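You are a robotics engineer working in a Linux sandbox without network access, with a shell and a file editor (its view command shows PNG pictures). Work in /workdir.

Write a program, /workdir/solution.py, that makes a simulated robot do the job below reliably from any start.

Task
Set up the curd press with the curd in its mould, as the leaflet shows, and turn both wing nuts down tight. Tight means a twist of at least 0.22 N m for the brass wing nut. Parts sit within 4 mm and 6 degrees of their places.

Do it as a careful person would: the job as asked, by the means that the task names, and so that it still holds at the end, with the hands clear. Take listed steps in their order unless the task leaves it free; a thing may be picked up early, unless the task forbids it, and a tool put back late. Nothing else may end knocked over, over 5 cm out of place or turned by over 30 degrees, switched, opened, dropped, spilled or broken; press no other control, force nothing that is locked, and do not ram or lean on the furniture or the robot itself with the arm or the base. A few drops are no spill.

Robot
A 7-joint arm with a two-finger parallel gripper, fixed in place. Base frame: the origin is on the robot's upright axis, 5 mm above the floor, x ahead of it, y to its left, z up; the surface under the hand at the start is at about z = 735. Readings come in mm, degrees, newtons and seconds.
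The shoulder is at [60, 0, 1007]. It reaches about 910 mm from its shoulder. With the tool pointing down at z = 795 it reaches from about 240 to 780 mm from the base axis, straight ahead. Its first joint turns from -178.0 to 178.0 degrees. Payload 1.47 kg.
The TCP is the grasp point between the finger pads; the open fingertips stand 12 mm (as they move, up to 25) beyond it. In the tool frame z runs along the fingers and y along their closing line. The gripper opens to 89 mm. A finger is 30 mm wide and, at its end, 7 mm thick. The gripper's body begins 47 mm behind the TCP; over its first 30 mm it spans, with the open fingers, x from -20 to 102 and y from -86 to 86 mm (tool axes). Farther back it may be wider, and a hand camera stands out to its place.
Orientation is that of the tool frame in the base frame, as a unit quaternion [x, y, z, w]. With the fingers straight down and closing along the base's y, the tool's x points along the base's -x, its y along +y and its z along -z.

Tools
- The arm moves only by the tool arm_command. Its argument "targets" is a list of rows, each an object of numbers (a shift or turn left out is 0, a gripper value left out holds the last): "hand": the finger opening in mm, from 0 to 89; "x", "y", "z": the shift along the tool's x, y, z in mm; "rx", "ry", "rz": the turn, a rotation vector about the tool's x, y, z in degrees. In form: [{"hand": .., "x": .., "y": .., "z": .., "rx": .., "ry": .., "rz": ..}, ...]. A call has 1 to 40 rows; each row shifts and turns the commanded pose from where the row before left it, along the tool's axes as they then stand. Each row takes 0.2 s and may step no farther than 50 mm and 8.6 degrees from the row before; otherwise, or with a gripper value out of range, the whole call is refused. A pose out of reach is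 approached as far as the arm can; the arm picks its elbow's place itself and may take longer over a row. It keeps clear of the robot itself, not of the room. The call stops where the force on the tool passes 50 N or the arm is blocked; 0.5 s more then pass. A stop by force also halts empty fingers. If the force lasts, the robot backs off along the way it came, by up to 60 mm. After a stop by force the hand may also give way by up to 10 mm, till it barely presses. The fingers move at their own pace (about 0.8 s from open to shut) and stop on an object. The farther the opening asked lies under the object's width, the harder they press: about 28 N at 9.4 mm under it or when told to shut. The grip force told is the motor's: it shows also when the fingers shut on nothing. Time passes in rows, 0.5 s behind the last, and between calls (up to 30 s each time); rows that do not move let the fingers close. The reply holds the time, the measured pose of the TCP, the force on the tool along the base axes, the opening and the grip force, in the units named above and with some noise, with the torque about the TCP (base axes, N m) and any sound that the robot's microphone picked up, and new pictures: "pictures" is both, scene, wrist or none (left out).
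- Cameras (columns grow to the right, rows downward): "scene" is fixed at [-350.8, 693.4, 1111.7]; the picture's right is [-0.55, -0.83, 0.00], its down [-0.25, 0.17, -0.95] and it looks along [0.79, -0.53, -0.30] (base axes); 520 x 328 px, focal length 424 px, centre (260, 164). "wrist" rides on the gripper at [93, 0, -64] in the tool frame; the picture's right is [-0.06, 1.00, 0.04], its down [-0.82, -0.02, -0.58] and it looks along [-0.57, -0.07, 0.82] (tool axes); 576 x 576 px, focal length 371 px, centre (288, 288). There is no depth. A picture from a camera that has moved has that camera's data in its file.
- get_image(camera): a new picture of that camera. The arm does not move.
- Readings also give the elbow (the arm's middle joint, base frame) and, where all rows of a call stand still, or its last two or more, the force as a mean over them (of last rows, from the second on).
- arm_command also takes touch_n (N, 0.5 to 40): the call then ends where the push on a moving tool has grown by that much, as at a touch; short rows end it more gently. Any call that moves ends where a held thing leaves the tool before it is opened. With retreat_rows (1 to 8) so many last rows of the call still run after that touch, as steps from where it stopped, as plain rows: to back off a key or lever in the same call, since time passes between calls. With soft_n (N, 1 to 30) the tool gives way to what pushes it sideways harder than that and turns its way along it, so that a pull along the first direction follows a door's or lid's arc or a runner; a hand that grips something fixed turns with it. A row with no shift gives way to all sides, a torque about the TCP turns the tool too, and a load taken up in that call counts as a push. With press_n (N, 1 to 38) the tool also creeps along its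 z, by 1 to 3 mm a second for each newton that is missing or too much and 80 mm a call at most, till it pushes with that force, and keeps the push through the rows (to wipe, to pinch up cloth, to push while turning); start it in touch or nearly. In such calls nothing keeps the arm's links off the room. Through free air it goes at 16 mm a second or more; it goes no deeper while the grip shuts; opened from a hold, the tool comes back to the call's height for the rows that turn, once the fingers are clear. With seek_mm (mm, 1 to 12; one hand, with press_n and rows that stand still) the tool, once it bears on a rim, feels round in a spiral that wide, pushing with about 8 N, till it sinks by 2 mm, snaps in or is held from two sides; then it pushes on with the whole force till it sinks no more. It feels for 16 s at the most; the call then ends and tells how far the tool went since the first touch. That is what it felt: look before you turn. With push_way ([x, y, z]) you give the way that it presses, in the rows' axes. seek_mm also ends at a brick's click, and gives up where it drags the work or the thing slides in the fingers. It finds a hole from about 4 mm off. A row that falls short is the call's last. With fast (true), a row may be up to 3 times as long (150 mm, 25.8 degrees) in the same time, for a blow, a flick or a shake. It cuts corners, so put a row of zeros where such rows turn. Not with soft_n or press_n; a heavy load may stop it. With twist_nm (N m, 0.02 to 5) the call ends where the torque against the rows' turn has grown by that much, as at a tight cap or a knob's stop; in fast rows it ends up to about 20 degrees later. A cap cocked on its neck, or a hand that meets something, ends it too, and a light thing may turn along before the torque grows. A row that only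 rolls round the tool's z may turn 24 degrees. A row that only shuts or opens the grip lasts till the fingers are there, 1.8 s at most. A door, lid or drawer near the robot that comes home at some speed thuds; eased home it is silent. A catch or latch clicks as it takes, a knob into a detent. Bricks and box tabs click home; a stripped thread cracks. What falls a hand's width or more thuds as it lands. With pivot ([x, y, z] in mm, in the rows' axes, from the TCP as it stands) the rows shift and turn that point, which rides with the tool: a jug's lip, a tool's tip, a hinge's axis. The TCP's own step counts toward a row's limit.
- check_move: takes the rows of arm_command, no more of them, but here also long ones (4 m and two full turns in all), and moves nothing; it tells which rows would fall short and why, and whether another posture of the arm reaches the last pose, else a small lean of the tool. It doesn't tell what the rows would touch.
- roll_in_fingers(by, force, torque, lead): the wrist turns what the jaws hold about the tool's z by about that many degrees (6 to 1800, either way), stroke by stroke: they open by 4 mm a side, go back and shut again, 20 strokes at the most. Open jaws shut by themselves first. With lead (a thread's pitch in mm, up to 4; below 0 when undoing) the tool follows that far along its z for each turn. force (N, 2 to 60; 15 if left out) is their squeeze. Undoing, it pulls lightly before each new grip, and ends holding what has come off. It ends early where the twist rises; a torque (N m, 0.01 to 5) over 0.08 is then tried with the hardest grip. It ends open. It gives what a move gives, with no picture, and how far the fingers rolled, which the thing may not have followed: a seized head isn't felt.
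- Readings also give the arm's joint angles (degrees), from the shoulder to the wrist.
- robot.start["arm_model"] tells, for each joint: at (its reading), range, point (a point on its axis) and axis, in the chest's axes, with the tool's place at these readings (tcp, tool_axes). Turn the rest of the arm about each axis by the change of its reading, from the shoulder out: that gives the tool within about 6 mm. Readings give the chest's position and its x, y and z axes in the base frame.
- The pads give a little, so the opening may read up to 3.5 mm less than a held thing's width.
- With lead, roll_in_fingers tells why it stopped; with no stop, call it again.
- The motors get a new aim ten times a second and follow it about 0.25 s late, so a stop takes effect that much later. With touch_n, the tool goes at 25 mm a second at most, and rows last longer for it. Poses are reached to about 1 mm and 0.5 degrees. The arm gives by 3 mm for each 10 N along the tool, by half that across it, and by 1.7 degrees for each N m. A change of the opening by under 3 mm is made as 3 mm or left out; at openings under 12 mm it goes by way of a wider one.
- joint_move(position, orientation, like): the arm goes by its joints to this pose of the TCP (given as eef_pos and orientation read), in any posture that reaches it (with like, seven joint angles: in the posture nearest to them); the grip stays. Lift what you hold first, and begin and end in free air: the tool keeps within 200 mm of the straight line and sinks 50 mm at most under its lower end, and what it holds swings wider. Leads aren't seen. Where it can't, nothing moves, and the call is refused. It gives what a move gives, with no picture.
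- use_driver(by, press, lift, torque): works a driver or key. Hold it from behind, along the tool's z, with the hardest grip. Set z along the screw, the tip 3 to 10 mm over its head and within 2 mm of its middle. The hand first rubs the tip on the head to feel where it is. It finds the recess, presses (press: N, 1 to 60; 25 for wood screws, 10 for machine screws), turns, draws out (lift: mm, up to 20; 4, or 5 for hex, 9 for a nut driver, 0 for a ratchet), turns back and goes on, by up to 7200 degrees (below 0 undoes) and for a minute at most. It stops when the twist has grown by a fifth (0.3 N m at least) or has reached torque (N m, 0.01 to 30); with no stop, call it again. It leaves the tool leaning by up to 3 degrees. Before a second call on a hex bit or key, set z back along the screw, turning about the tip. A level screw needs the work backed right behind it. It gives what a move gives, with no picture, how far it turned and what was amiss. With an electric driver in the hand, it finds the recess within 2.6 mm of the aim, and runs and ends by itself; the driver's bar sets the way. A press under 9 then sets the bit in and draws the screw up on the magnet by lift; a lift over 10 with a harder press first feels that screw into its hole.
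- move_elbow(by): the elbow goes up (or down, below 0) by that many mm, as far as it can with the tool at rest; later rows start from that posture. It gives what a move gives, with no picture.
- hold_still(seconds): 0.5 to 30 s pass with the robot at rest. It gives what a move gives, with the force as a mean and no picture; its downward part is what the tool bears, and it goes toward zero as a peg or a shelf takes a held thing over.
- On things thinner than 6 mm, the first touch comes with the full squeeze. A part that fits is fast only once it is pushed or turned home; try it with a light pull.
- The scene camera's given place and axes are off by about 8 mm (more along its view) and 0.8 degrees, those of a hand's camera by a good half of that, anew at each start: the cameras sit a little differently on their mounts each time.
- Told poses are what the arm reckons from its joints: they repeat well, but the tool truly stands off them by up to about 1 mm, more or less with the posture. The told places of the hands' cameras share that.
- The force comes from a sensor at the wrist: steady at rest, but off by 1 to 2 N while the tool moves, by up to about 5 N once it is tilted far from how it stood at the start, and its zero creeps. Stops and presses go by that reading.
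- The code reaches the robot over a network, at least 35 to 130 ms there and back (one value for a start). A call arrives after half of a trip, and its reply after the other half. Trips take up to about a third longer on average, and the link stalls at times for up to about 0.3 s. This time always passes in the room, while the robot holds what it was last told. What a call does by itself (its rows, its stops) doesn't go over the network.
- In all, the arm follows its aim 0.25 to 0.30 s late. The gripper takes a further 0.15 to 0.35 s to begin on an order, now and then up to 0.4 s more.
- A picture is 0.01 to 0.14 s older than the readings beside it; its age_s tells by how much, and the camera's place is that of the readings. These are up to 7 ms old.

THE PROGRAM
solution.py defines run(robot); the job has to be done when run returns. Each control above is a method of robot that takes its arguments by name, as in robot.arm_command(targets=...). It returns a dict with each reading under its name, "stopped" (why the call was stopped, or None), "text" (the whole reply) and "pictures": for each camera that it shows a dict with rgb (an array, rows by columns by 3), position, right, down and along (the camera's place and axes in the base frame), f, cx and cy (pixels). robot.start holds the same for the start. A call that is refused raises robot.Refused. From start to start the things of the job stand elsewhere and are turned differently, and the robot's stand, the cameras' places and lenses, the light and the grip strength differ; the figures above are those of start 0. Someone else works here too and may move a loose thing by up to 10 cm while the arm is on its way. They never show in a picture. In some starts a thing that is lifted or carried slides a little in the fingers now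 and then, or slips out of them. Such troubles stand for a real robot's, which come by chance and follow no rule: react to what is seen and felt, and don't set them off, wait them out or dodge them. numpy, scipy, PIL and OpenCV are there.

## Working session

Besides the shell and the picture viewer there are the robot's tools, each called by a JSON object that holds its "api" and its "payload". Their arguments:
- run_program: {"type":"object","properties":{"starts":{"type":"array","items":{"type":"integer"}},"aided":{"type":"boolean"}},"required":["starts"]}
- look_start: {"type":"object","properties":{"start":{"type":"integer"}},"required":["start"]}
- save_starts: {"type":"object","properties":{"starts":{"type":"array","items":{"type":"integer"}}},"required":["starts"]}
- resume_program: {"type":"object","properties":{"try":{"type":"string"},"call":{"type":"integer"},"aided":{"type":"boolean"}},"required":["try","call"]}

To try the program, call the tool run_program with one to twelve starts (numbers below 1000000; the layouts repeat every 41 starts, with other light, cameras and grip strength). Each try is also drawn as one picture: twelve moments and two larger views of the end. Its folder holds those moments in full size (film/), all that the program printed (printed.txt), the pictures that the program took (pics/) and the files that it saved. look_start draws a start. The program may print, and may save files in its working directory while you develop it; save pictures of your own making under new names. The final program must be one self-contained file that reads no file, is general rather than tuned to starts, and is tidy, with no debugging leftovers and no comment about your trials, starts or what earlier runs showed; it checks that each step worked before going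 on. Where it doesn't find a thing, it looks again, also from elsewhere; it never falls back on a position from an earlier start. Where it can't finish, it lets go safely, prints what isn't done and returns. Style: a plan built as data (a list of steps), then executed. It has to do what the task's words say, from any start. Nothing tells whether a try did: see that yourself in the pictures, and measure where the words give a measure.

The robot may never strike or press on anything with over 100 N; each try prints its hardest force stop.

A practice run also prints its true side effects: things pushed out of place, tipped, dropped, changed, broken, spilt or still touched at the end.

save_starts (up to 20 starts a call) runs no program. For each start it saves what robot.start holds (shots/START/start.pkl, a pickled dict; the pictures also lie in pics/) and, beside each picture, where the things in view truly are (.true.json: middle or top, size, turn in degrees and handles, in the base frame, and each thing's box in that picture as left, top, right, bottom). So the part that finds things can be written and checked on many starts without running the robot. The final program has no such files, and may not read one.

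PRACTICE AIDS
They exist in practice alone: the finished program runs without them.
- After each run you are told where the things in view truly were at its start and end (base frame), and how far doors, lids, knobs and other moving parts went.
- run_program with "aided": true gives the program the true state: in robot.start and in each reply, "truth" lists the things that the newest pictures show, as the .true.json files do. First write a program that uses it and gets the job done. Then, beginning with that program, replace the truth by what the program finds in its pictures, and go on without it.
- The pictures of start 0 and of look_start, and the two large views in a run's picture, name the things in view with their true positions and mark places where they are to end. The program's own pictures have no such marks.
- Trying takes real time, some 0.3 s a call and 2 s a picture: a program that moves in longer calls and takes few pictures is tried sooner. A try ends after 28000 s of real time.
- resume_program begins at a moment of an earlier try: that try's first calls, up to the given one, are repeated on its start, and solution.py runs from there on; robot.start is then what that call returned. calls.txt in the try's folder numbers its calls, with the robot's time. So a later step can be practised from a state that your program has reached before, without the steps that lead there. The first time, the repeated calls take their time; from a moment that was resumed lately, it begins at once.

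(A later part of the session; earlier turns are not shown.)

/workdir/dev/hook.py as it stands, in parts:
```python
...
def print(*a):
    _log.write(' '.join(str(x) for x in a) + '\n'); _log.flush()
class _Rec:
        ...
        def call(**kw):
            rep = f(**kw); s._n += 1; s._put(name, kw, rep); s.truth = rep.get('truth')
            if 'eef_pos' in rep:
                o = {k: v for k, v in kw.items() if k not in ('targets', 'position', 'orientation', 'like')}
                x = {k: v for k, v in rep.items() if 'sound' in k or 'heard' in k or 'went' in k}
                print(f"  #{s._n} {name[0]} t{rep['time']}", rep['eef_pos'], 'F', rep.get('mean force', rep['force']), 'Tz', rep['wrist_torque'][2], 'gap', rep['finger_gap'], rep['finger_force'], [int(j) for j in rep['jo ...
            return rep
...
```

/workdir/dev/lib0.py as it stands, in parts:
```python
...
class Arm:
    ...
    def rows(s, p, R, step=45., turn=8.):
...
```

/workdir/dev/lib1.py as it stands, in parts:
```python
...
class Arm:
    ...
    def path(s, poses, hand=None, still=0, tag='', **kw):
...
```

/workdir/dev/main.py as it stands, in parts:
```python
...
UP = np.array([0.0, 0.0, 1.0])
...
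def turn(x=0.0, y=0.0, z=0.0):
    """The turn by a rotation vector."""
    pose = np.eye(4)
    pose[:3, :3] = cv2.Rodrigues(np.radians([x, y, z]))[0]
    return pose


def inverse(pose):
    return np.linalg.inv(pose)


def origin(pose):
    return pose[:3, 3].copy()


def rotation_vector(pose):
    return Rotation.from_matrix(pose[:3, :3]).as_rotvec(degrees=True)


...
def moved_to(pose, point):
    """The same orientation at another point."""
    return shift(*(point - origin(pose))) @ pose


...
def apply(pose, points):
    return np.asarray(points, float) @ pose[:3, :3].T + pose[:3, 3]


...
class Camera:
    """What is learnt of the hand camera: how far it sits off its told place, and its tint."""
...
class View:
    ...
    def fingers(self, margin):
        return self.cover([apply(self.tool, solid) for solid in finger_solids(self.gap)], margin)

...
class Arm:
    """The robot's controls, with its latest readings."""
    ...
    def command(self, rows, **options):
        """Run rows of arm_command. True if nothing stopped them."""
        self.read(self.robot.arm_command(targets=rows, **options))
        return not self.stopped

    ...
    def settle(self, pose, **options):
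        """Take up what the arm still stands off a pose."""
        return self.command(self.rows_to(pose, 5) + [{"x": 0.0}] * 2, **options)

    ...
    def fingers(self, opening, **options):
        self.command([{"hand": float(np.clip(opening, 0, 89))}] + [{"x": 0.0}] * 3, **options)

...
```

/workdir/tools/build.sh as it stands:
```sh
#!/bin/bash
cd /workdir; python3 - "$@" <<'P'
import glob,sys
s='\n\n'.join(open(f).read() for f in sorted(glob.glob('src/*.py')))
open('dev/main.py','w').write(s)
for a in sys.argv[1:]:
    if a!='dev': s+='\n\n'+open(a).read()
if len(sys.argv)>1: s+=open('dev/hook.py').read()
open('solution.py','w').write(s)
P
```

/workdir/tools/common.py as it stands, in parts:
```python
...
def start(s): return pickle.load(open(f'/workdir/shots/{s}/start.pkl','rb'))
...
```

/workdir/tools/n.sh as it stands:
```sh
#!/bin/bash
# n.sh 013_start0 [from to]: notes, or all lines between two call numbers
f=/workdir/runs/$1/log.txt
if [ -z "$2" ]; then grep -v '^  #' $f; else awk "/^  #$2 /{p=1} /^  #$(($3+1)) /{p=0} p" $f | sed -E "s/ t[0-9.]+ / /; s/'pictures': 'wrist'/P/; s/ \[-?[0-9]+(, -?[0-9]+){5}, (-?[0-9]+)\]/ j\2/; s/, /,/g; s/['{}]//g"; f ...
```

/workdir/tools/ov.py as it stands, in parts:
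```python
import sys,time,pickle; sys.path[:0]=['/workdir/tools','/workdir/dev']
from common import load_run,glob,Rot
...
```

```bash
cd /workdir && tools/n.sh 014_start20 272 351 | cut -c1-150
```

```text
 #272 a [328.2,-85.5,993.6] F [-0.23,0.11,0.0] Tz 0.01 gap 17.6 28.2 j19 P 
N#272 gate held ERR [-0.7 0.3 0.2] yaw -0.8 truetilt 1 seen [0.1 -0. 0.3] -1.4
 #273 a [328.4,-85.3,984.7] F [-0.1,0.0,0.1] Tz 0.0 gap 17.6 27.4 j19 touch_n: 3 stopped in row 8: TOUCH 
N#273 caught 9.1 held ERR [-0.5 0.5 0.3] yaw -0.8 truetilt 1
 #274 a [327.9,-85.4,974.3] F [-0.68,0.35,3.96] Tz 0.0 gap 17.6 27.6 j19 press_n: 5,seek_mm: 3 stopped in row 5: it sank and bears again,or is held fr
N#274 left -1.3 held ERR [0.2 0.5 -0.1] yaw -0.7
 #275 a [327.9,-85.4,974.3] F [-0.12,0.29,0.36] Tz 0.01 gap 56.0 0.0 j19 
 #276 a [327.8,-85.6,974.3] F [-0.23,0.23,0.22] Tz -0.01 gap 56.0 0.0 j-135 
 #277 a [327.9,-85.5,974.3] F [0.02,0.64,0.2] Tz -0.01 gap 17.6 27.7 j-135 
 #278 a [327.6,-85.4,973.6] F [-1.05,0.42,3.11] Tz 0.03 gap 17.6 27.5 j19 twist_nm: 0.3 
 #279 a [327.6,-85.4,972.5] F [-0.32,0.14,0.89] Tz 0.01 gap 56.0 0.0 j18 
 #280 a [327.6,-85.7,972.7] F [-0.32,0.14,0.27] Tz 0.0 gap 56.0 0.1 j-135 
 #281 a [327.7,-85.6,972.6] F [0.14,0.67,0.27] Tz 0.0 gap 17.6 27.5 j-135 
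 #282 a [327.7,-85.6,972.0] F [-0.15,0.47,0.14] Tz -0.03 gap 17.6 27.6 j18 twist_nm: 0.3 
 #283 a [327.7,-85.6,972.0] F [-0.23,0.3,0.04] Tz 0.0 gap 56.0 0.0 j18 
 #284 a [327.7,-85.7,971.6] F [-0.26,0.16,0.23] Tz 0.0 gap 56.0 0.0 j-135 
 #285 a [327.9,-85.5,971.6] F [0.19,0.87,0.4] Tz 0.0 gap 17.6 27.9 j-135 
 #286 a [327.6,-85.3,971.0] F [-0.22,0.46,0.44] Tz -0.03 gap 17.2 28.1 j19 twist_nm: 0.3 
 #287 a [327.6,-85.3,971.0] F [-0.21,0.33,0.49] Tz 0.0 gap 56.0 0.0 j19 
 #288 a [327.6,-85.6,970.6] F [-0.46,0.27,0.31] Tz 0.01 gap 56.0 0.0 j-136 
 #289 a [327.7,-85.6,970.6] F [0.1,0.75,0.41] Tz 0.01 gap 17.2 27.8 j-136 
 #290 a [327.6,-85.5,970.1] F [-1.13,0.8,2.71] Tz 0.04 gap 17.2 27.7 j18 twist_nm: 0.3 
 #291 a [327.6,-85.4,969.0] F [-0.45,0.36,0.65] Tz 0.0 gap 56.0 0.0 j18 
 #292 a [327.7,-85.8,969.5] F [-0.17,0.09,0.14] Tz -0.01 gap 56.0 0.0 j-135 
 #293 a [327.8,-85.7,969.5] F [0.11,0.35,0.31] Tz -0.02 gap 17.2 27.4 j-135 
 #294 a [327.5,-85.3,968.9] F [-3.78,2.28,3.92] Tz 0.03 gap 17.2 27.5 j19 twist_nm: 0.3 
 #295 a [327.5,-85.3,968.9] F [-0.33,0.26,0.36] Tz 0.01 gap 56.0 0.1 j19 
 #296 a [327.4,-85.8,968.4] F [-0.54,0.2,0.26] Tz 0.0 gap 56.0 0.1 j-136 
 #297 a [327.6,-85.4,968.3] F [0.32,1.37,0.21] Tz 0.01 gap 17.2 28.0 j-136 
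 #298 a [327.8,-85.6,967.8] F [-1.31,0.58,3.26] Tz 0.03 gap 17.2 27.4 j18 twist_nm: 0.3 
 #299 a [327.7,-85.8,966.9] F [-0.6,0.24,0.71] Tz 0.01 gap 56.0 0.0 j18 
 #300 a [327.9,-86.2,967.1] F [-0.62,0.26,0.21] Tz -0.01 gap 56.0 0.2 j-136 
 #301 a [328.1,-86.0,967.1] F [-0.08,0.81,0.24] Tz 0.0 gap 17.2 28.3 j-136 
 #302 a [327.1,-85.1,966.5] F [-4.77,2.16,3.81] Tz 0.04 gap 17.2 27.6 j18 twist_nm: 0.3 
 #303 a [327.1,-85.1,966.5] F [-0.56,0.37,0.19] Tz 0.01 gap 56.0 0.1 j18 
 #304 a [327.7,-86.3,965.7] F [-0.57,0.11,0.23] Tz 0.0 gap 56.0 0.0 j-136 
 #305 a [328.0,-85.9,965.7] F [-0.36,0.39,0.13] Tz 0.0 gap 17.2 27.7 j-136 
 #306 a [327.5,-85.3,965.1] F [-2.82,1.87,1.13] Tz 0.01 gap 17.2 28.3 j18 twist_nm: 0.3 
 #307 a [327.4,-85.3,965.1] F [-0.69,0.7,0.19] Tz 0.0 gap 56.0 0.0 j18 
 #308 a [327.7,-85.1,964.6] F [-0.33,0.1,0.08] Tz 0.0 gap 56.0 0.0 j-136 
 #309 a [327.6,-85.3,964.6] F [-0.78,-0.46,0.18] Tz -0.01 gap 17.2 28.3 j-136 
 #310 a [327.7,-85.7,964.0] F [-0.97,0.22,2.74] Tz 0.01 gap 17.2 28.1 j18 twist_nm: 0.3 
 #311 a [327.5,-85.6,963.1] F [-0.34,0.41,0.77] Tz 0.0 gap 56.0 0.0 j18 
 #312 a [327.3,-85.8,963.6] F [-0.23,0.14,0.09] Tz 0.0 gap 56.0 0.1 j-136 
 #313 a [328.0,-85.7,963.8] F [0.38,1.0,0.34] Tz -0.01 gap 17.2 27.9 j-136 
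 #314 a [327.8,-85.3,963.1] F [-1.1,0.08,3.41] Tz 0.02 gap 17.2 28.0 j18 twist_nm: 0.3 
 #315 a [327.5,-85.5,962.4] F [-0.44,0.08,0.87] Tz 0.01 gap 56.0 0.0 j18 
 #316 a [328.3,-85.9,962.8] F [-0.26,0.06,0.12] Tz 0.0 gap 56.0 0.1 j-137 
 #317 a [328.2,-86.0,962.8] F [-0.55,-0.22,0.24] Tz 0.0 gap 17.2 27.7 j-137 
 #318 a [327.3,-85.4,962.1] F [-4.22,1.52,4.11] Tz 0.02 gap 17.2 27.8 j18 twist_nm: 0.3 
 #319 a [327.3,-85.4,962.1] F [-0.34,0.04,0.42] Tz -0.01 gap 56.0 0.1 j18 
 #320 a [328.4,-85.7,960.5] F [-0.44,0.14,0.16] Tz 0.0 gap 56.0 0.0 j-137 
 #321 a [328.1,-85.9,960.4] F [-0.92,-0.5,0.35] Tz 0.0 gap 17.2 27.8 j-137 
 #322 a [327.5,-85.4,960.0] F [-0.43,0.26,0.44] Tz -0.03 gap 17.2 28.3 j18 twist_nm: 0.3 
 #323 a [327.5,-85.4,960.0] F [-0.2,0.23,0.39] Tz 0.01 gap 56.0 0.0 j18 
 #324 a [327.9,-85.7,959.9] F [-0.32,0.08,0.2] Tz 0.01 gap 56.0 0.1 j-137 
 #325 a [327.7,-86.3,959.9] F [-0.82,-0.15,0.69] Tz -0.06 gap 18.8 27.4 j-137 stopped in row 3: the held thing left the tool 
 #326 a [327.2,-85.2,959.4] F [-4.18,1.55,3.83] Tz 0.04 gap 17.2 28.2 j18 twist_nm: 0.3 
 #327 a [327.2,-85.2,959.4] F [-0.47,0.01,0.29] Tz 0.01 gap 56.0 0.1 j18 
 #328 a [327.3,-86.2,958.8] F [-0.41,0.11,0.27] Tz 0.0 gap 56.0 0.0 j-137 
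 #329 a [327.2,-86.2,958.7] F [-0.34,0.1,0.36] Tz 0.0 gap 22.4 28.2 j-137 
 #330 a [327.5,-85.3,958.1] F [-0.5,0.26,0.45] Tz 0.01 gap 22.4 27.8 j18 twist_nm: 0.3 
 #331 a [327.5,-85.3,958.1] F [-0.47,0.34,0.34] Tz 0.0 gap 56.4 0.1 j18 
 #332 a [327.6,-85.8,957.2] F [-0.45,0.24,0.38] Tz -0.01 gap 56.4 0.0 j-137 
 #333 a [327.6,-85.8,957.2] F [-0.32,0.41,0.47] Tz 0.0 gap 22.4 27.9 j-137 
 #334 a [327.7,-85.3,956.7] F [-0.31,-0.03,0.42] Tz 0.01 gap 22.4 28.3 j18 twist_nm: 0.3 
 #335 a [327.7,-85.3,956.7] F [-0.36,0.24,0.35] Tz 0.0 gap 56.4 0.0 j18 
 #336 a [327.7,-85.8,956.7] F [-0.34,0.09,0.23] Tz -0.01 gap 56.4 0.1 j-137 
 #337 a [327.7,-85.9,956.6] F [-0.29,0.36,0.17] Tz 0.0 gap 22.4 28.0 j-137 
 #338 a [327.5,-85.6,955.7] F [-0.51,-0.13,0.47] Tz 0.0 gap 22.4 28.5 j18 twist_nm: 0.3 
 #339 a [327.5,-85.7,954.7] F [-0.42,0.17,0.17] Tz 0.01 gap 56.4 0.0 j18 
 #340 a [327.6,-86.2,954.8] F [-0.43,0.14,0.12] Tz 0.0 gap 56.4 0.0 j-137 
 #341 a [327.6,-86.1,954.8] F [-0.2,0.25,0.16] Tz 0.0 gap 22.4 27.9 j-137 
 #342 a [327.5,-85.5,954.4] F [-0.47,-0.07,0.46] Tz 0.0 gap 22.4 28.1 j18 twist_nm: 0.3 
 #343 a [327.5,-85.5,954.4] F [-0.39,0.11,0.28] Tz 0.0 gap 56.4 0.0 j18 
 #344 a [328.0,-86.3,953.8] F [-0.46,0.1,0.29] Tz 0.0 gap 56.4 0.1 j-137 
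 #345 a [328.0,-86.3,953.8] F [-0.35,0.24,0.33] Tz 0.01 gap 22.4 27.8 j-137 
 #346 a [327.4,-85.2,953.4] F [1.6,2.1,0.3] Tz 0.01 gap 22.4 27.5 j-63 twist_nm: 0.3 stopped in row 8: the torque grew by the amount asked 
 #347 a [327.5,-85.3,953.4] F [-0.32,0.26,0.37] Tz 0.01 gap 35.2 0.0 j-63 
 #348 a [327.4,-84.7,1001.9] F [-0.2,0.1,0.2] Tz 0.0 gap 35.2 0.0 j-63 
 #349 a [327.3,-85.1,1002.1] F [-0.37,0.04,0.18] Tz -0.01 gap 88.8 0.1 j-63 P 
 #350 j [318.3,-88.2,1075.2] F [-0.3,0.0,0.4] Tz 0.0 gap 88.8 0.1 j118 
 #351 a [318.4,-88.1,1075.1] F [-0.36,-0.06,0.35] Tz 0.0 gap 88.8 0.0 j118 P 
N#351 fitted match 0.146 0.622 wing nut [329.5 -82.3 933.8] foot 172.8 ERR [0.5 2.7 -12.] yaw -11.3
== fit the wing nut
```

```bash
cd /workdir && cat > tools/tr.py <<'E'
#!/usr/bin/env python3
# tr.py RUN from to [step]: true state of the press parts over calls (aided runs)
import pickle,sys,numpy as np
def load(run):
    f=open(f'/workdir/runs/{run}/rec.pkl','rb'); R=[]
    while 1:
        try: R.append(pickle.load(f))
        except EOFError: return R
if __name__=='__main__':
    R=load(sys.argv[1]); last=None
    for n in range(int(sys.argv[2]),min(len(R),int(sys.argv[3])+1),int(sys.argv[4]) if len(sys.argv)>4 else 1):
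        name,kw,d=R[n]; T=d.get('truth') or []
        b=[t for t in T if 'base' in t['name']]
        if not b: continue
        b=b[0]; z0=b['foot_top_z'][0]; s=(b['foot_top_z'][1]-z0)/203
        o=f"base {b['centre'][0]:.0f},{b['centre'][1]:.0f},{b['yaw']}"
        for t in T:
            if any(k in t['name'] for k in ('bar','spacer','nut','block')) and t['foot_top_z'][0]>z0+60:
                o+=f" |{t['name'].split()[-1][:3]} z{(t['centre'][2]-z0)/s:.1f} t{t['tilt']}"+(f" y{t['yaw']}" if 'nut' in t['name'] else '')
        if o!=last: print(n,o,'Tz',d['wrist_torque'][2])
        last=o
E
tools/n.sh 014_start1 | tail -42 | cut -c1-60 | grep -E "left|fitted|caught"; python3 tools/tr.py 014_start1 200 460 | awk 'NR%2==0' | cut -c1-150 | head -50
```

```text
N#201 left 1.4 held ERR [-0. 0.9 0.8] yaw -0.3
N#206 fitted match 0.555 0.937 pressure bar [509.1 306.2 892
N#224 left -1.3 held ERR [0.4 -0.1 0.8]
N#229 fitted match 0.719 0.803 spacer [537.4 233. 909.5] foo
N#246 left -0.6 held ERR [0.3 -0.2 0.5]
N#251 fitted match 0.711 0.787 spacer [481.5 378.5 909.6] fo
N#288 caught 10.3 held ERR [-0.2 -0.3 -0.] yaw 0.9 truetilt 
N#289 left 1.7 held ERR [0.2 -0.6 0.3] yaw 0.9
N#339 fitted match 0.829 0.778 wing nut [537.5 232.7 929.2] 
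N#394 left 1.7 held ERR [0.2 1. 0.4] yaw -0.2
N#456 fitted match 0.328 0.721 wing nut [482. 379. 924.1] fo
201 base 509,306,-69.0 |blo z125.3 t0 |bar z156.6 t0 Tz 0.0
219 base 509,306,-69.0 |blo z125.3 t0 |bar z156.6 t0 |spa z195.4 t0 Tz 0.0
222 base 509,306,-69.0 |blo z125.3 t0 |bar z156.6 t0 |spa z217.0 t0 Tz 0.0
224 base 509,306,-69.0 |blo z125.3 t0 |bar z157.6 t3 |spa z171.7 t0 Tz 0.0
240 base 509,306,-69.0 |blo z125.3 t0 |bar z156.6 t0 |spa z100.4 t1 |spa z174.9 t0 Tz 0.0
242 base 509,306,-69.0 |blo z125.3 t0 |bar z156.6 t0 |spa z225.7 t0 |spa z174.9 t0 Tz 0.0
245 base 509,306,-69.0 |blo z125.3 t0 |bar z156.6 t0 |spa z217.0 t0 |spa z174.9 t0 Tz 0.01
247 base 509,306,-69.0 |blo z125.3 t0 |bar z156.6 t0 |spa z174.9 t0 |spa z174.9 t0 Tz 0.0
262 base 509,306,-69.0 |blo z125.3 t0 |bar z156.6 t0 |spa z174.9 t0 |nut z100.4 t90 y-73.0 Tz -0.06
264 base 509,306,-69.0 |blo z125.3 t0 |bar z156.6 t0 |spa z174.9 t0 |nut z293.7 t2 y-31.0 Tz -0.01
266 base 509,306,-69.0 |blo z125.3 t0 |bar z156.6 t0 |spa z174.9 t0 Tz 0.02
283 base 509,306,-69.0 |blo z125.3 t0 |bar z156.6 t0 |spa z174.9 t0 |nut z194.4 t1 y-31.0 Tz 0.01
286 base 509,306,-69.0 |blo z125.3 t0 |bar z156.6 t0 |spa z174.9 t0 |nut z219.2 t1 y-120.0 Tz 0.0
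288 base 509,306,-69.0 |blo z125.3 t0 |bar z156.6 t0 |spa z174.9 t0 |nut z212.7 t1 y-120.0 Tz 0.0
290 base 509,306,-69.0 |blo z125.3 t0 |bar z156.6 t0 |spa z174.9 t0 |nut z201.9 t0 y61.0 Tz 0.03
297 base 509,306,-69.0 |blo z125.3 t0 |bar z156.6 t0 |spa z174.9 t0 |nut z201.9 t0 y-119.0 Tz 0.0
299 base 509,306,-69.0 |blo z125.3 t0 |bar z156.6 t0 |spa z174.9 t0 |nut z200.8 t0 y62.0 Tz 0.01
306 base 509,306,-69.0 |blo z125.3 t0 |bar z156.6 t0 |spa z174.9 t0 |nut z199.8 t0 y64.0 Tz 0.04
310 base 509,306,-69.0 |blo z125.3 t0 |bar z156.6 t0 |spa z174.9 t0 |nut z198.7 t0 y-116.0 Tz 0.03
318 base 509,306,-69.0 |blo z125.3 t0 |bar z156.6 t0 |spa z174.9 t0 |nut z197.6 t0 y-115.0 Tz 0.04
326 base 509,306,-69.0 |blo z125.3 t0 |bar z156.6 t0 |spa z173.8 t0 |nut z196.5 t0 y-113.0 Tz 0.04
329 base 509,306,-69.0 |blo z125.3 t0 |bar z156.6 t0 |spa z173.8 t0 |nut z196.5 t0 y-114.0 Tz 0.01
331 base 509,306,-69.0 |blo z125.3 t0 |bar z156.6 t0 |spa z174.9 t0 |nut z196.5 t0 y67.0 Tz 0.0
334 base 509,306,-69.0 |blo z125.3 t0 |bar z157.6 t3 |spa z172.8 t7 |nut z195.4 t0 y27.0 Tz -0.01
351 base 509,306,-69.0 |blo z125.3 t0 |bar z156.6 t0 |spa z174.9 t0 |nut z195.4 t0 y27.0 |nut z101.5 t90 y116.0 Tz 0.0
353 base 509,306,-69.0 |blo z125.3 t0 |bar z156.6 t0 |spa z174.9 t0 |nut z195.4 t0 y27.0 Tz 0.0
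372 base 509,306,-69.0 |blo z125.3 t0 |bar z156.6 t0 |spa z174.9 t0 |nut z195.4 t0 y27.0 |nut z103.7 t2 y-66.0 Tz 0.02
387 base 509,306,-69.0 |blo z125.3 t0 |bar z156.6 t0 |spa z174.9 t0 |nut z195.4 t0 y27.0 |nut z103.7 t0 y-66.0 Tz -0.02
389 base 509,306,-69.0 |blo z125.3 t0 |bar z156.6 t0 |spa z174.9 t0 |nut z195.4 t0 y27.0 |nut z293.7 t0 y61.0 Tz -0.01
391 base 509,306,-69.0 |blo z125.3 t0 |bar z156.6 t0 |spa z174.9 t0 |spa z174.9 t0 |nut z195.4 t0 y27.0 |nut z227.8 t0 y61.0 Tz 0.0
393 base 509,306,-69.0 |blo z125.3 t0 |bar z156.6 t0 |spa z174.9 t0 |spa z174.9 t0 |nut z195.4 t0 y27.0 |nut z218.1 t0 y61.0 Tz 0.0
395 base 509,306,-69.0 |blo z125.3 t0 |bar z156.6 t0 |spa z174.9 t0 |spa z174.9 t0 |nut z195.4 t0 y27.0 |nut z201.9 t0 y-118.0 Tz 0.02
403 base 509,306,-69.0 |blo z125.3 t0 |bar z156.6 t0 |spa z174.9 t0 |spa z174.9 t0 |nut z195.4 t0 y27.0 |nut z200.8 t0 y-118.0 Tz 0.01
411 base 509,306,-69.0 |blo z125.3 t0 |bar z156.6 t0 |spa z174.9 t0 |spa z174.9 t0 |nut z195.4 t0 y27.0 |nut z199.8 t0 y-117.0 Tz 0.03
415 base 509,306,-69.0 |blo z125.3 t0 |bar z156.6 t0 |spa z174.9 t0 |spa z174.9 t0 |nut z195.4 t0 y27.0 |nut z198.7 t0 y63.0 Tz 0.01
423 base 509,306,-69.0 |blo z125.3 t0 |bar z156.6 t0 |spa z174.9 t0 |spa z174.9 t0 |nut z195.4 t0 y27.0 |nut z197.6 t0 y63.0 Tz 0.02
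431 base 509,306,-69.0 |blo z125.3 t0 |bar z156.6 t0 |spa z173.8 t0 |spa z174.9 t0 |nut z195.4 t0 y27.0 |nut z196.5 t0 y63.0 Tz 0.03
434 base 509,306,-69.0 |blo z125.3 t0 |bar z156.6 t0 |spa z173.8 t0 |spa z174.9 t0 |nut z195.4 t0 y27.0 |nut z196.5 t0 y63.0 Tz 0.0
436 base 509,306,-69.0 |blo z125.3 t0 |bar z156.6 t0 |spa z174.9 t0 |spa z174.9 t0 |nut z195.4 t0 y27.0 |nut z196.5 t0 y-117.0 Tz -0.01
440 base 509,307,-69.0 |blo z125.3 t0 |bar z156.6 t0 |spa z174.9 t0 |spa z174.9 t0 |nut z195.4 t0 y27.0 |nut z195.4 t0 y66.0 Tz -0.01
444 base 509,307,-69.0 |blo z125.3 t0 |bar z156.6 t0 |spa z174.9 t0 |spa z174.9 t0 |nut z195.4 t0 y27.0 |nut z195.4 t0 y-92.0 Tz -0.01
447 base 509,307,-69.0 |blo z124.2 t0 |bar z156.6 t1 |spa z173.8 t1 |spa z174.9 t0 |nut z195.4 t0 y27.0 |nut z194.4 t0 y88.0 Tz 0.06
450 base 509,307,-69.0 |blo z124.2 t0 |bar z156.6 t1 |spa z173.8 t1 |spa z174.9 t0 |nut z195.4 t0 y27.0 |nut z194.4 t0 y88.0 Tz 0.04
```

```bash
cd /workdir && tools/n.sh 014_start1 288 292 | cut -c1-150; tools/n.sh 014_start1 325 335 | cut -c1-150;  tools/n.sh 014_start1 438 452 | cut -c1-150; ls runs/014_start1; python3 - <<'E'
import sys; sys.path.insert(0,'tools')
from tr import load
R=load('014_start1')
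print([t for t in R[452][2]['truth'] if 'nut' in t['name']])
print(R[451][2]['text'])
print(R[451][2].keys())
E
```

```text
 #288 a [537.5,233.8,963.1] F [0.1,-0.2,-0.4] Tz 0.0 gap 15.7 27.8 j-34 touch_n: 3 stopped in row 7: TOUCH 
N#288 caught 10.3 held ERR [-0.2 -0.3 -0.] yaw 0.9 truetilt 1
 #289 a [537.8,233.6,954.5] F [-0.59,-1.06,2.14] Tz 0.01 gap 15.7 27.8 j-34 press_n: 5,seek_mm: 3 stopped in row 5: it sank and bears again,or is held
N#289 left 1.7 held ERR [0.2 -0.6 0.3] yaw 0.9
 #290 a [537.2,232.2,953.7] F [-3.6,-4.03,2.2] Tz 0.03 gap 15.7 27.8 j143 twist_nm: 0.3 
 #291 a [537.2,232.3,953.8] F [0.22,0.55,-0.55] Tz 0.0 gap 52.4 0.1 j143 
 #292 a [538.2,233.5,953.2] F [0.09,0.53,-0.7] Tz 0.01 gap 52.4 0.0 j-33 
 #325 a [537.9,233.5,943.6] F [-1.54,1.0,-0.71] Tz 0.02 gap 15.7 28.2 j-32 
 #326 a [537.5,232.5,943.0] F [-3.73,-1.54,2.18] Tz 0.04 gap 15.7 28.1 j145 twist_nm: 0.3 
 #327 a [537.5,232.4,943.0] F [0.26,0.53,-0.57] Tz 0.0 gap 52.4 0.0 j145 
 #328 a [538.4,232.6,942.6] F [0.16,0.64,-0.71] Tz 0.0 gap 52.4 0.1 j-32 
 #329 a [537.9,233.2,942.7] F [-1.11,0.71,-0.84] Tz 0.01 gap 15.7 27.7 j-32 
 #330 a [537.7,232.5,941.7] F [-2.85,0.15,2.37] Tz 0.04 gap 15.7 27.8 j145 twist_nm: 0.3 
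 #331 a [537.7,232.5,941.7] F [0.11,0.68,-0.62] Tz 0.0 gap 51.6 0.0 j145 
 #332 a [538.3,232.9,941.0] F [0.17,0.8,-0.57] Tz 0.0 gap 51.6 0.1 j-31 
 #333 a [538.3,232.9,941.1] F [0.18,0.65,-0.53] Tz 0.01 gap 16.7 27.9 j-31 
 #334 a [538.2,232.6,941.0] F [-0.1,0.7,-0.4] Tz -0.01 gap 16.5 28.5 j9 twist_nm: 0.3 stopped in row 3: the held thing left the tool 
 #335 a [538.2,232.6,941.0] F [0.08,0.66,-0.49] Tz 0.0 gap 29.2 0.1 j9 
 #438 a [481.6,380.6,940.7] F [0.47,0.67,-1.06] Tz -0.01 gap 20.5 28.1 j-16 
 #439 a [480.4,379.2,942.2] F [-3.81,-2.1,5.11] Tz 0.03 gap 15.7 28.5 j157 twist_nm: 0.3 
 #440 a [480.4,379.2,942.3] F [0.35,0.87,-0.82] Tz -0.01 gap 52.4 0.1 j157 
 #441 a [481.2,379.7,939.7] F [0.29,0.5,-1.11] Tz 0.0 gap 52.4 0.2 j-16 
 #442 a [481.3,379.8,939.8] F [0.22,0.46,-1.18] Tz -0.01 gap 20.5 27.7 j-16 
 #443 a [481.3,380.0,939.3] F [-0.96,0.31,1.15] Tz 0.03 gap 20.5 27.8 j157 twist_nm: 0.3 
 #444 a [481.1,380.0,938.1] F [-0.09,0.57,-0.74] Tz -0.01 gap 52.1 0.0 j157 
 #445 a [481.5,379.8,938.1] F [0.44,0.49,-1.34] Tz 0.0 gap 52.1 0.0 j-16 
 #446 a [481.3,379.9,938.1] F [0.21,0.44,-1.26] Tz 0.0 gap 20.5 29.0 j-16 
 #447 a [481.1,379.5,937.8] F [-1.76,-1.66,1.27] Tz 0.06 gap 20.5 27.7 j158 twist_nm: 0.3 
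 #448 a [481.3,380.2,936.9] F [0.06,0.25,-0.6] Tz -0.01 gap 52.1 0.0 j158 
 #449 a [481.3,380.0,936.9] F [0.36,0.54,-1.03] Tz 0.0 gap 52.1 0.3 j-16 
 #450 a [481.2,380.0,936.9] F [0.25,0.4,-1.01] Tz 0.04 gap 20.5 27.7 j-16 
 #451 a [481.6,379.8,936.4] F [0.4,0.1,-1.1] Tz -0.09 gap 20.0 27.8 j96 twist_nm: 0.3 stopped in row 9: the torque grew by the amount asked 
 #452 a [481.6,379.9,936.4] F [0.62,0.57,-1.25] Tz -0.01 gap 32.1 0.1 j96 
calls.txt
film
film.png
log.txt
notes.pkl
pics
printed.txt
rec.pkl
solution.py
[{'name': 'brass wing nut', 'centre': [537.0, 234.0, 929.0], 'size': [40.0, 16.0, 21.0], 'yaw': 27.0, 'tilt': 0, 'foot_top_z': [919.0, 940.0]}, {'name': 'brass wing nut', 'centre': [481.0, 380.0, 928.0], 'size': [40.0, 16.0, 21.0], 'yaw': -31.0, 'tilt': 0, 'foot_top_z': [917.0, 938.0]}]
time: 999.1
eef_pos: [481.6, 379.8, 936.4]
orientation: [0.884, -0.467, 0.001, 0.001]
force: [0.4, 0.1, -1.1]
wrist_torque: [-0.15, 0.12, -0.09]
finger_gap: 20.0
finger_force: 27.8
joint angles: [45.2, 20.2, -3.6, 95.8, 1.2, 64.2, 96.9]
elbow: [168.0, 104.1, 1263.9]
joints allow a turn about the tool's z of: [80.0, -300.0]
chest position: [0.1, -0.3, 1007.0]
chest axes: [[1.0, 0.0, 0.0], [0.0, 1.0, 0.0], [0.0, 0.0, 1.0]]
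stopped in row 9: the torque grew by the amount asked; the commanded pose is now the measured one
dict_keys(['stopped', 'text', 'time', 'eef_pos', 'orientation', 'force', 'wrist_torque', 'finger_gap', 'finger_force', 'joint angles', 'elbow', "joints allow a turn about the tool's z of", 'chest position', 'chest axes', 'stopped in row 9', 'truth', 'pictures'])
```

```bash
cd /workdir
cat > dev/x1.py <<'E'
def run(robot):
    robot.start['pictures'] = robot.arm_command(targets=[{'x':0.0}],pictures='wrist')['pictures']
    arm = Arm(robot, Camera())
    def st():
        T=robot.truth or []
        return ' '.join(f"{t['name'].split()[-1]} z{t['foot_top_z'][0]:.0f} t{t['tilt']} y{t['yaw']:.0f}" for t in T if 'base' in t['name'] or t['foot_top_z'][0]>875)
    def roll(angle, point, step, **o):
        n = max(1,round(abs(angle)/step)); way = apply(inverse(arm.tool), point)/n; rows=[]
        for k in range(n):
            w = apply(turn(z=-angle*k/n), way); rows.append(dict(x=w[0],y=w[1],z=w[2],rz=angle/n))
        return arm.command(rows+[{'x':0.0}]*2, **o)
    anchor = origin(arm.tool)+UP*0.5; total=0
    def back():
        arm.fingers(52); roll(-180, anchor, 20); arm.settle(moved_to(arm.tool,anchor)); arm.fingers(0)
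    for s in range(20):
        if s: back()
        if s<10:
            anchor[2]-=0.625; roll(180, anchor, 15, twist_nm=0.12); total+=180
            print('N stroke',s,total,origin(arm.tool),arm.force,arm.twist,arm.gap,arm.stopped,st())
        else:
            for k in range(4):
                a=arm.tool; anchor[2]-=0.625/4; ok=roll(45, anchor, 3, twist_nm=0.08); total+=rotation_vector(inverse(a)@arm.tool)[2]
                print('N slow',s,round(total),origin(arm.tool),arm.force,arm.twist,arm.gap,(arm.stopped or '')[:40],st())
                if not ok: break
            if not ok: break
    for k in range(24):
        a=arm.tool; roll(3, anchor, 1); total+=rotation_vector(inverse(a)@arm.tool)[2]
        print('N fine',round(total),arm.force,arm.twist,arm.gap,(arm.stopped or '')[:40],st())
        if abs(arm.twist)>0.45: break
    arm.fingers(52)
E
tools/build.sh dev/x1.py
```

```text
(no output)
```

{"api": "resume_program", "payload": {"try": "014_start1", "call": 289, "aided": true}}

```text
start 1: the program ran to its end; ended at 1009 s after 131 calls; force stops 0; side effects: the hand isn't clear of press nut0; picture: runs/015_start1/film.png
truly, at the start (base frame, mm): curd press base middle [509.0, 306.0, 842.0], turned -69.0 degrees; steel drip dish middle [325.0, 462.0, 758.0], turned -46.0 degrees; white mould middle [446.0, 551.0, 779.0], turned 170.0 degrees; round curd middle [312.0, 748.0, 768.0], turned 68.0 degrees; blue follower disc middle [172.0, 629.0, 766.0], turned -98.0 degrees; wooden pusher block middle [718.0, -83.0, 769.0], turned -38.0 degrees; pressure bar middle [748.0, 114.0, 756.0], turned -62.0 degrees; black spacer middle [708.0, 279.0, 756.0], turned 60.0 degrees; black spacer middle [607.0, 57.0, 756.0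], turned -178.0 degrees; brass wing nut middle [833.0, 201.0, 756.0], turned -73.0 degrees; brass wing nut middle [635.0, 159.0, 756.0], turned 116.0 degrees; small slate board middle [317.0, 612.0, 751.0], turned -103.0 degrees
truly, at the end (base frame, mm): curd press base middle [509.0, 306.0, 842.0], turned -69.0 degrees; steel drip dish middle [510.0, 308.0, 795.0], turned 91.0 degrees; white mould middle [510.0, 307.0, 819.0], turned 173.0 degrees; blue follower disc middle [511.0, 308.0, 849.0], turned -113.0 degrees; wooden pusher block middle [510.0, 309.0, 864.0], turned -86.0 degrees; pressure bar middle [510.0, 306.0, 894.0], turned 112.0 degrees; black spacer middle [481.0, 379.0, 917.0], turned -103.0 degrees; black spacer middle [538.0, 233.0, 905.0], turned -125.0 degrees; brass wing nut middle [538.0, 233.0, 925.0], turned -31.0 degrees; brass wing nut middle [635.0, 159.0, 756.0], turned 116.0 degrees; leaflet middle [725.0, 514.0, 883.0], turned -51.0 degrees
truly, parts that move: pod machine lid turns from 0 (shut) to 95 (open) degrees: -0 at the start, -0 to -0 on the way, -0 at the end; baking counter top first drawer slides from 0 (shut) to 435 (open) mm: 0 at the start, 0 to 0 on the way, 0 at the end
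```

```bash
cd /workdir && tools/n.sh 015_start1 | sed -E 's/base z748 t0 //; s/spacer/sp/g; s/(sp z[0-9]+ t[0-9]+) y-?[0-9]+/\1/g' | cut -c1-170 | awk 'NR<30 || NR%3==0'
```

```text
N stroke 0 180 [537.2 232.3 953.7] [-2.4 -4. -0.6] 0.04 15.7 None y-69 bar z885 t0 y111 sp z901 t0 nut z925 t0 y61
N stroke 1 360 [536.9 231.6 953.3] [-2.1 -2.8 -0.7] 0.03 15.7 None y-69 bar z885 t0 y111 sp z901 t0 nut z924 t0 y-118
N stroke 2 540 [537.4 232.3 953.1] [-0.2 -1.9 -0.6] 0.03 15.7 None y-69 bar z885 t0 y111 sp z901 t0 nut z924 t0 y62
N stroke 3 720 [537.2 232.6 952.2] [-0.5 -2.5 -0.3] 0.02 15.7 None y-69 bar z885 t0 y111 sp z901 t0 nut z923 t0 y-117
N stroke 4 900 [537.1 232.2 951.4] [-2.5 -3. -0.7] 0.03 15.7 None y-69 bar z885 t0 y111 sp z901 t0 nut z922 t0 y63
N stroke 5 1080 [537.1 232.4 951.2] [-1.3 -1.9 1.5] 0.03 15.7 None y-69 bar z885 t0 y111 sp z901 t0 nut z922 t0 y-117
N stroke 6 1260 [537. 232.4 950.4] [-3.6 -3.6 0.9] 0.03 15.7 None y-69 bar z885 t0 y111 sp z901 t0 nut z921 t0 y64
N stroke 7 1440 [537. 232.1 949.7] [-2.8 -2.2 -0.6] 0.02 15.7 None y-69 bar z885 t0 y111 sp z901 t0 nut z921 t0 y-116
N stroke 8 1620 [537.3 232.4 949.6] [-3.6 -2.1 2.1] 0.02 15.7 None y-69 bar z885 t0 y111 sp z901 t0 nut z920 t0 y64
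N stroke 9 1800 [537.6 232.9 949.3] [-3. -0.1 2.1] 0.03 15.7 None y-69 bar z885 t0 y111 sp z901 t0 nut z920 t0 y-115
N slow 10 1845 [538.5 233.2 948.5] [2.9 0.5 -0.7] 0.02 15.7 y-69 bar z885 t0 y111 sp z901 t0 nut z919 t0 y-160
N slow 10 1890 [538.5 232.4 948.4] [2. -0.8 -0.6] 0.03 15.7 y-69 bar z885 t0 y111 sp z901 t0 nut z919 t0 y155
N slow 10 1935 [537.7 232.1 948.3] [1.4 -3.3 -0.9] 0.03 15.7 y-69 bar z885 t0 y111 sp z901 t0 nut z919 t0 y110
N slow 10 1980 [537.2 232.5 948.2] [-1.6 -5.7 -0.3] 0.03 15.7 y-69 bar z885 t0 y111 sp z901 t0 nut z919 t0 y67
N slow 11 2025 [537.9 233. 948.2] [0.6 0.3 -0.6] 0.01 15.7 y-69 bar z885 t0 y111 sp z901 t0 nut z919 t0 y22
N slow 11 2070 [538. 232.9 948.] [-0.3 -2.4 -0.8] 0.03 15.7 y-69 bar z885 t0 y111 sp z901 t0 nut z919 t0 y-23
N slow 11 2115 [537.8 232.9 947.9] [-0.8 -2.6 -0.6] 0.03 15.7 y-69 bar z885 t0 y111 sp z901 t0 nut z919 t0 y-67
N slow 11 2160 [537.6 232.9 947.9] [-2.6 -2.9 -0.6] 0.03 15.7 y-69 bar z885 t0 y111 sp z901 t0 nut z918 t0 y-111
N slow 12 2205 [537.5 233.2 947.1] [-0.6 -2.3 -0.3] 0.03 15.7 y-69 bar z885 t0 y111 sp z901 t0 nut z918 t0 y-156
N slow 12 2250 [537.5 233.3 947.] [-0.5 -3.2 -0.3] 0.04 15.7 y-69 bar z885 t0 y111 sp z901 t0 nut z918 t0 y160
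N slow 12 2295 [537.7 233.5 946.8] [-0.8 -2.5 -0.2] 0.03 15.7 y-69 bar z885 t0 y111 sp z901 t0 nut z918 t0 y115
N slow 12 2340 [537.9 233.6 946.7] [0.6 0. -0.9] 0.02 15.7 y-69 bar z884 t0 y112 sp z901 t0 nut z918 t0 y71
N slow 13 2385 [537.4 233.3 947.] [0.3 0.3 -0.8] -0.01 15.7 y-69 bar z884 t0 y112 sp z901 t0 nut z918 t0 y26
N slow 13 2430 [537.4 233.4 946.8] [0.5 0.3 -0.9] 0.0 15.7 y-69 bar z884 t1 y112 sp z901 t0 nut z918 t0 y-19
N slow 13 2475 [537.5 233.5 946.7] [0.3 0.3 -0.4] -0.01 15.7 y-69 bar z884 t1 y112 sp z901 t1 nut z917 t0 y-64
N slow 13 2520 [537.9 233.5 946.5] [0.1 0.7 -0.7] 0.01 15.7 y-69 bar z883 t1 y112 sp z900 t1 nut z917 t0 y-109
N slow 14 2565 [538.2 233.5 946.5] [0.4 0.6 -0.9] -0.02 15.7 y-69 bar z883 t1 y112 sp z900 t1 nut z917 t0 y-154
N slow 14 2610 [538.3 233. 946.5] [-0.6 -1.9 -0.2] 0.01 15.7 y-69 bar z883 t1 y112 sp z900 t1 nut z917 t0 y161
N slow 14 2655 [538. 232.7 946.4] [-0.8 -2.3 -0.2] 0.03 15.7 y-69 bar z883 t1 y112 sp z900 t1 nut z917 t0 y116
N slow 14 2700 [537.7 233.1 946.] [-4.6 -4.2 2.2] 0.04 15.1 y-69 bar z883 t1 y112 sp z899 t1 nut z917 t0 y72
N slow 15 2835 [537.9 233.2 945.4] [0.5 -0.2 -1.] 0.01 15.1 y-69 bar z882 t2 y112 sp z899 t2 nut z916 t0 y-63
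N slow 16 2970 [537.9 233.4 945.1] [0.3 0.3 -0.9] 0.02 15.1 y-69 bar z881 t2 y112 sp z898 t2 nut z916 t0 y162
N slow 17 3105 [538.1 233.7 944.2] [0.4 0.7 -1.1] -0.01 15.1 y-69 bar z880 t3 y112 sp z898 t3 nut z915 t0 y27
N slow 17 3240 [537.7 233.2 943.6] [0.3 0.7 -1.2] 0.0 15.1 y-69 bar z880 t3 y112 sp z897 t3 nut z915 t0 y-108
N slow 18 3375 [537.9 233. 943.4] [0.2 0.3 -1.4] 0.0 15.1 y-69 bar z879 t4 y112 sp z896 t4 nut z915 t0 y117
N slow 19 3510 [538. 233.2 942.9] [0.2 0.5 -1.1] -0.02 15.1 y-69 bar z878 t4 y112 sp z896 t4 nut z914 t0 y-18
N fine 3531 [-0.8 -1.9 -0.7] 0.14 15.7 y-69 bar z878 t4 y112 sp z896 t4 nut z914 t0 y-31
cpu 1.368
```

```bash
cd /workdir && tools/n.sh 015_start1 | sed -E 's/base z748 t0 //; s/spacer/sp/g; s/(sp z[0-9]+ t[0-9]+) y-?[0-9]+/\1/g' | cut -c1-170 | tail -9; tools/n.sh 015_start1 124 131 | grep '#'
```

```text
N slow 18 3420 [537.6 233.2 943.5] [0.1 0.9 -3.8] 0.01 15.1 y-69 bar z879 t4 y112 sp z896 t4 nut z915 t0 y72
N slow 19 3465 [538.1 233.2 943.] [0.2 0.8 -1.4] 0.0 15.1 y-69 bar z878 t4 y112 sp z896 t4 nut z914 t0 y27
N slow 19 3510 [538. 233.2 942.9] [0.2 0.5 -1.1] -0.02 15.1 y-69 bar z878 t4 y112 sp z896 t4 nut z914 t0 y-18
N slow 19 3525 [538.2 233.2 942.8] [0.4 0.8 -1.1] -0.04 15.7 stopped in row 6: the torque grew by the y-69 bar z878 t4 y112 sp z896 t4 nut z914 t0 y-30
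N fine 3527 [0.3 0.5 -1.2] 0.15 15.7 y-69 bar z878 t4 y112 sp z896 t4 nut z914 t0 y-31
N fine 3531 [-0.8 -1.9 -0.7] 0.14 15.7 y-69 bar z878 t4 y112 sp z896 t4 nut z914 t0 y-31
N fine 3534 [0. -2.3 -0.7] 0.29 15.7 y-69 bar z878 t4 y112 sp z896 t4 nut z914 t0 y-31
N fine 3536 [-0.1 -3.3 -0.8] 0.79 16.5 y-69 bar z878 t4 y112 sp z896 t4 nut z914 t0 y-31
cpu 1.368
 #124 a [538.1,233.2,943.0] F [0.19,0.79,-1.37] Tz 0.0 gap 15.1 27.4 j12 twist_nm: 0.08 
 #125 a [538.0,233.2,942.9] F [0.18,0.51,-1.13] Tz -0.02 gap 15.1 28.0 j56 twist_nm: 0.08 
 #126 a [538.2,233.2,942.8] F [0.4,0.8,-1.1] Tz -0.04 gap 15.7 27.7 j70 twist_nm: 0.08 stopped in row 6: the torque grew by the amount asked 
 #127 a [538.1,233.2,942.8] F [0.26,0.47,-1.22] Tz 0.15 gap 15.7 27.4 j73 
 #128 a [538.0,233.4,942.8] F [-0.81,-1.87,-0.66] Tz 0.14 gap 15.7 27.4 j76 
 #129 a [538.0,233.6,942.8] F [0.01,-2.26,-0.73] Tz 0.29 gap 15.7 28.0 j79 
 #130 a [538.0,233.4,942.8] F [-0.07,-3.27,-0.79] Tz 0.79 gap 16.5 27.8 j81 
 #131 a [537.6,234.2,942.9] F [0.22,0.03,-1.05] Tz 0.0 gap 52.1 0.1 j82 
```

```bash
cd /workdir
cat > tools/fin.py <<'E'
#!/usr/bin/env python3
# fin.py RUN...: last true places of the fitted parts relative to the base (aided runs)
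import sys,numpy as np
sys.path.insert(0,'/workdir/tools')
from tr import load
for run in sys.argv[1:]:
    R=load(run); last={}
    for name,kw,d in R:
        T=d.get('truth') or []
        b=[t for t in T if 'base' in t['name']]
        if not b: continue
        b=b[0]
        for t in T:
            if any(k in t['name'] for k in ('dish','mould','round curd','follower','block','bar')):
                last[t['name'].split()[-1]]=(np.array(t['centre'][:2])-b['centre'][:2]).astype(int).tolist()+[t['tilt']]
    print(run,str(last).replace(' ',''))
E
python3 tools/fin.py 014_start1 014_start2 014_start20 013_start0; tools/n.sh 014_start2 | head -22 | cut -c1-130
```

```text
014_start1 {'dish':[1,0,0],'mould':[1,0,0],'curd':[1,1,0],'disc':[2,1,0],'block':[1,2,0],'bar':[-1,0,1]}
014_start2 {'dish':[2,1,0],'mould':[2,0,0],'curd':[2,0,0],'disc':[3,1,0],'block':[4,1,0],'bar':[1,1,3]}
014_start20 {'dish':[1,-2,0],'mould':[0,-1,0],'curd':[0,-1,0],'disc':[1,-1,0],'block':[2,-1,0],'bar':[1,-1,3]}
013_start0 {'dish':[0,-1,0],'mould':[1,-1,0],'curd':[2,-1,0],'disc':[1,0,0],'block':[0,0,0],'bar':[0,0,5]}
== look the table over
N#27 base press base [535.7 228.1 768.8] foot 12.4 ERR [-0.3 -0.9 -0.6] yaw -0.6
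N#32 table felt 0.59 level 747.42 
== fit the drip dish
N#38 tracked drip dish [326. 363.6 759.8] foot 0.0 ERR [0. -0.4 0.]
N#43 gripped held ERR [-2.2 -0.5 0.1] seen [-0. -0. 0.6] -0.4
N#48 over seat held ERR [-1.2 -1.4 2.] truetilt 1 seen [0.1 0. 1.7] 1.4
N#50 gate held ERR [-1.5 -1. 2.6] truetilt 1 seen [0.1 0. 2.] 1.0
N#51 left 0.6 held ERR [-1.6 -0.6 -0.1]
N#56 fitted match 0.891 0.988 drip dish [536.9 228.6 803.6] foot 43.8 ERR [-0.1 -0.4 0.8]
== fit the mould
N#63 tracked mould [241.4 465.7 783.3] foot 0.0 ERR [0.4 -0.3 0.]
N#68 gripped held ERR [-0.9 -0.2 -0.2] seen [0.2 -0. -0.1] -1.0
N#73 over seat held ERR [-0.8 -0. -0.4] truetilt 1 seen [-0.1 0. 0.6] 0.6
N#75 gate held ERR [-1.2 -0.1 -0.1] truetilt 1 seen [-0.4 -0. 0.2] 1.9
N#76 left 1.0 held ERR [-1.2 -0.2 0.3] truetilt 1
N#82 fitted match 0.639 0.501 mould [537.3 228.2 830.4] foot 47.1 ERR [0.3 -0.8 0.1]
== fit the curd
N#89 tracked curd [408.4 634.9 770.5] foot 0.0 ERR [0.4 -1.1 0.]
N#96 gripped held ERR [-1.1 -1. -0.1] seen [-0. -0. 2.] -3.9
N#98 over rest held ERR [-1.1 -0.8 0.8]
N#107 tracked curd [330.7 371.7 770.5] foot 0.0 ERR [-0.3 -0.3 0.]
```

```bash
cd /workdir && for s in 14 16 22; do tools/n.sh 014_start$s | grep -vE "^ |Traceback" | tail -9 | cut -c1-130; echo; done; cat tools/ov.py
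```

```text
N#54 gate held ERR [-0.3 -1.1 0.1] seen [0.1 -0. 0.9] 1.2
N#55 left 0.7 held ERR [-1.2 -1.7 0.2]
N#62 fitted match 0.909 0.938 drip dish [548.7 178.9 783.3] foot 39.6 ERR [-0.3 -0.1 0.7]
== fit the mould
N#69 tracked mould [301. 480.1 765.1] foot 0.0 ERR [1. 0.1 0.1]
fit the mould: the mould wasn't taken: the fingers didn't get round it
== fit the mould
ValueError: cannot reshape array of size 0 into shape (0,newaxis,2)


N#83 over seat held ERR [-0.5 0.5 -0.1] seen [0.2 0. -0.5] -0.9
N#85 gate held ERR [-0.6 0.6 0.9] seen [0. 0. -0.3] -0.1
N#86 left 1.1 held ERR [0.1 -0.2 0.5]
N#91 fitted match 0.745 0.461 mould [481.1 26.5 813.3] foot 46.0 ERR [0.1 -0.5 0.9]
== fit the curd
fit the curd: the curd wasn't taken: it isn't where it was
== fit the curd
ValueError: cannot reshape array of size 0 into shape (0,newaxis,2)


N#48 gate held ERR [-0.7 0.2 1.5] seen [0.1 0. 0.9] 1.1
N#49 left 0.3 held ERR [-0.9 0.7 1.1]
N#56 fitted match 0.997 0.916 drip dish [413.3 437.5 787.6] foot 44.1 ERR [0.3 0.5 3.1]
== fit the mould
N#85 tracked mould [85.5 501.4 766.7] foot 0.0 ERR [-0.5 0.4 1.]
fit the mould: the mould wasn't taken: the fingers didn't get round it
== fit the mould
ValueError: cannot reshape array of size 0 into shape (0,newaxis,2)


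import sys,time,pickle; sys.path[:0]=['/workdir/tools','/workdir/dev']
from common import load_run,glob,Rot
from main import *
import main
np.set_printoptions(precision=1,suppress=True,linewidth=200)
SH={s.name:s for s in [BASE]+LOOSE_PARTS}
TN={'press base':'curd press base','drip dish':'steel drip dish','mould':'white mould','curd':'round curd','follower':'blue follower disc','pusher block':'wooden pusher block','pressure bar':'pressure bar','spacer':'black spacer','wing nut':'brass wing nut'}
def err(th,tr):
    ts=[t for t in tr or [] if t['name']==TN[th.shape.name]]
    if not ts: return np.full(4,np.nan)
    t=min(ts,key=lambda t:norm(th.middle-t['centre'])); e=th.middle-t['centre']; e[2]=th.foot-t['foot_top_z'][0]
    return np.r_[e,wrap(2*(azimuth(th.pose[:3,0])-t['yaw']))/2*bool(th.shape.period)]
mk=lambda t:t and Thing(SH[t[0]],t[1].copy(),t[2])
class Run:
    def __init__(s,name):
        d='/workdir/runs/'+name; s.name=name; s.calls=load_run(d); s.notes=[]; f=open(d+'/notes.pkl','rb')
        while True:
            try: s.notes.append(pickle.load(f))
            except EOFError: break
        s.cam=Camera(*s.notes[-1]['cam']) if s.notes else Camera()
        s.pics=[i for i,c in enumerate(s.calls) if 'wrist' in c[2]['pictures']]
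    def view(s,i):
        r=s.calls[i][2]; T=shift(*r['eef_pos']); T[:3,:3]=Rot.from_quat(r['orientation']).as_matrix()
        v=View(s.cam,r['pictures']['wrist'],T,r['finger_gap']); v.truth=r.get('truth'); v.n=i; return v
    def before(s,n,k=1): return [s.view(i) for i in [i for i in s.pics if i<=n][-k:]]
    def scene(s,N):
        S=Scene(s.cam); S.table=N['table'].copy(); S.base=mk(N['base']); S.loose=[mk(t) for t in N['loose']]; S.fitted=[mk(t) for t in N['fitted']]; S.leaflet=N['leaflet']
        th=N['thing'] and next((t for t in S.things if np.allclose(t.pose,N['thing'][1])),mk(N['thing'])); return S,th
def tile(v,th=None,size=230,text='',half=None,at=None):
    if th is None: c,h,pts=np.array([288,288]),288,[]
    else:
        pts=v.project(np.vstack([outline(v,th.solids,6)[0]]+[apply(th.pose,r*th.scale) for r in th.shape.rims]))
        q=np.clip(pts,0,576); c=((q.min(0)+q.max(0))/2).astype(int); h=int(np.ptp(q,axis=0).max()*.6)+8
    if at is not None: c=np.clip(v.project(at).astype(int),0,576)
    h=half or h
    im=cv2.resize(np.pad(v.rgb[...,::-1],((h,h),(h,h),(0,0)))[c[1]:c[1]+2*h,c[0]:c[0]+2*h],(size,size),interpolation=cv2.INTER_CUBIC if size>2*h else cv2.INTER_AREA)
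    for u in pts: cv2.circle(im,tuple(int(x) for x in np.round((u-c+h+.5)*size/2/h-.5)),1 if size>300 else 0,(0,0,255),-1)
    im=im[::-1,::-1].copy(); cv2.putText(im,f'{v.n} {text}',(2,12),0,.42,(0,255,255)); return im
def sheet(ims,cols=8):
    ims=ims+[ims[0]*0]*(-len(ims)%cols); cv2.imwrite('/workdir/pics/a.png',np.vstack([np.hstack(ims[i:i+cols]) for i in range(0,len(ims),cols)]))
if __name__=='__main__':
    import re
    ims=[]
    for name in sys.argv[1].split(','):
        R=Run(name)
        for N in R.notes:
            if re.search(sys.argv[2],f"#{N['n']} {N['text']} {(N['thing'] or N['held'] or [''])[0]}"):
                for v in R.before(N['n'],int(sys.argv[3]) if N['thing'] else 1):
                    th=mk(N['thing'] or N['held'])
                    if th and not N['thing']: th.pose=v.tool@th.pose
                    ims.append(tile(v,th,int(sys.argv[4]),N['text'][:12]))
    sheet(ims,min(len(ims),1800//int(sys.argv[4])))
```

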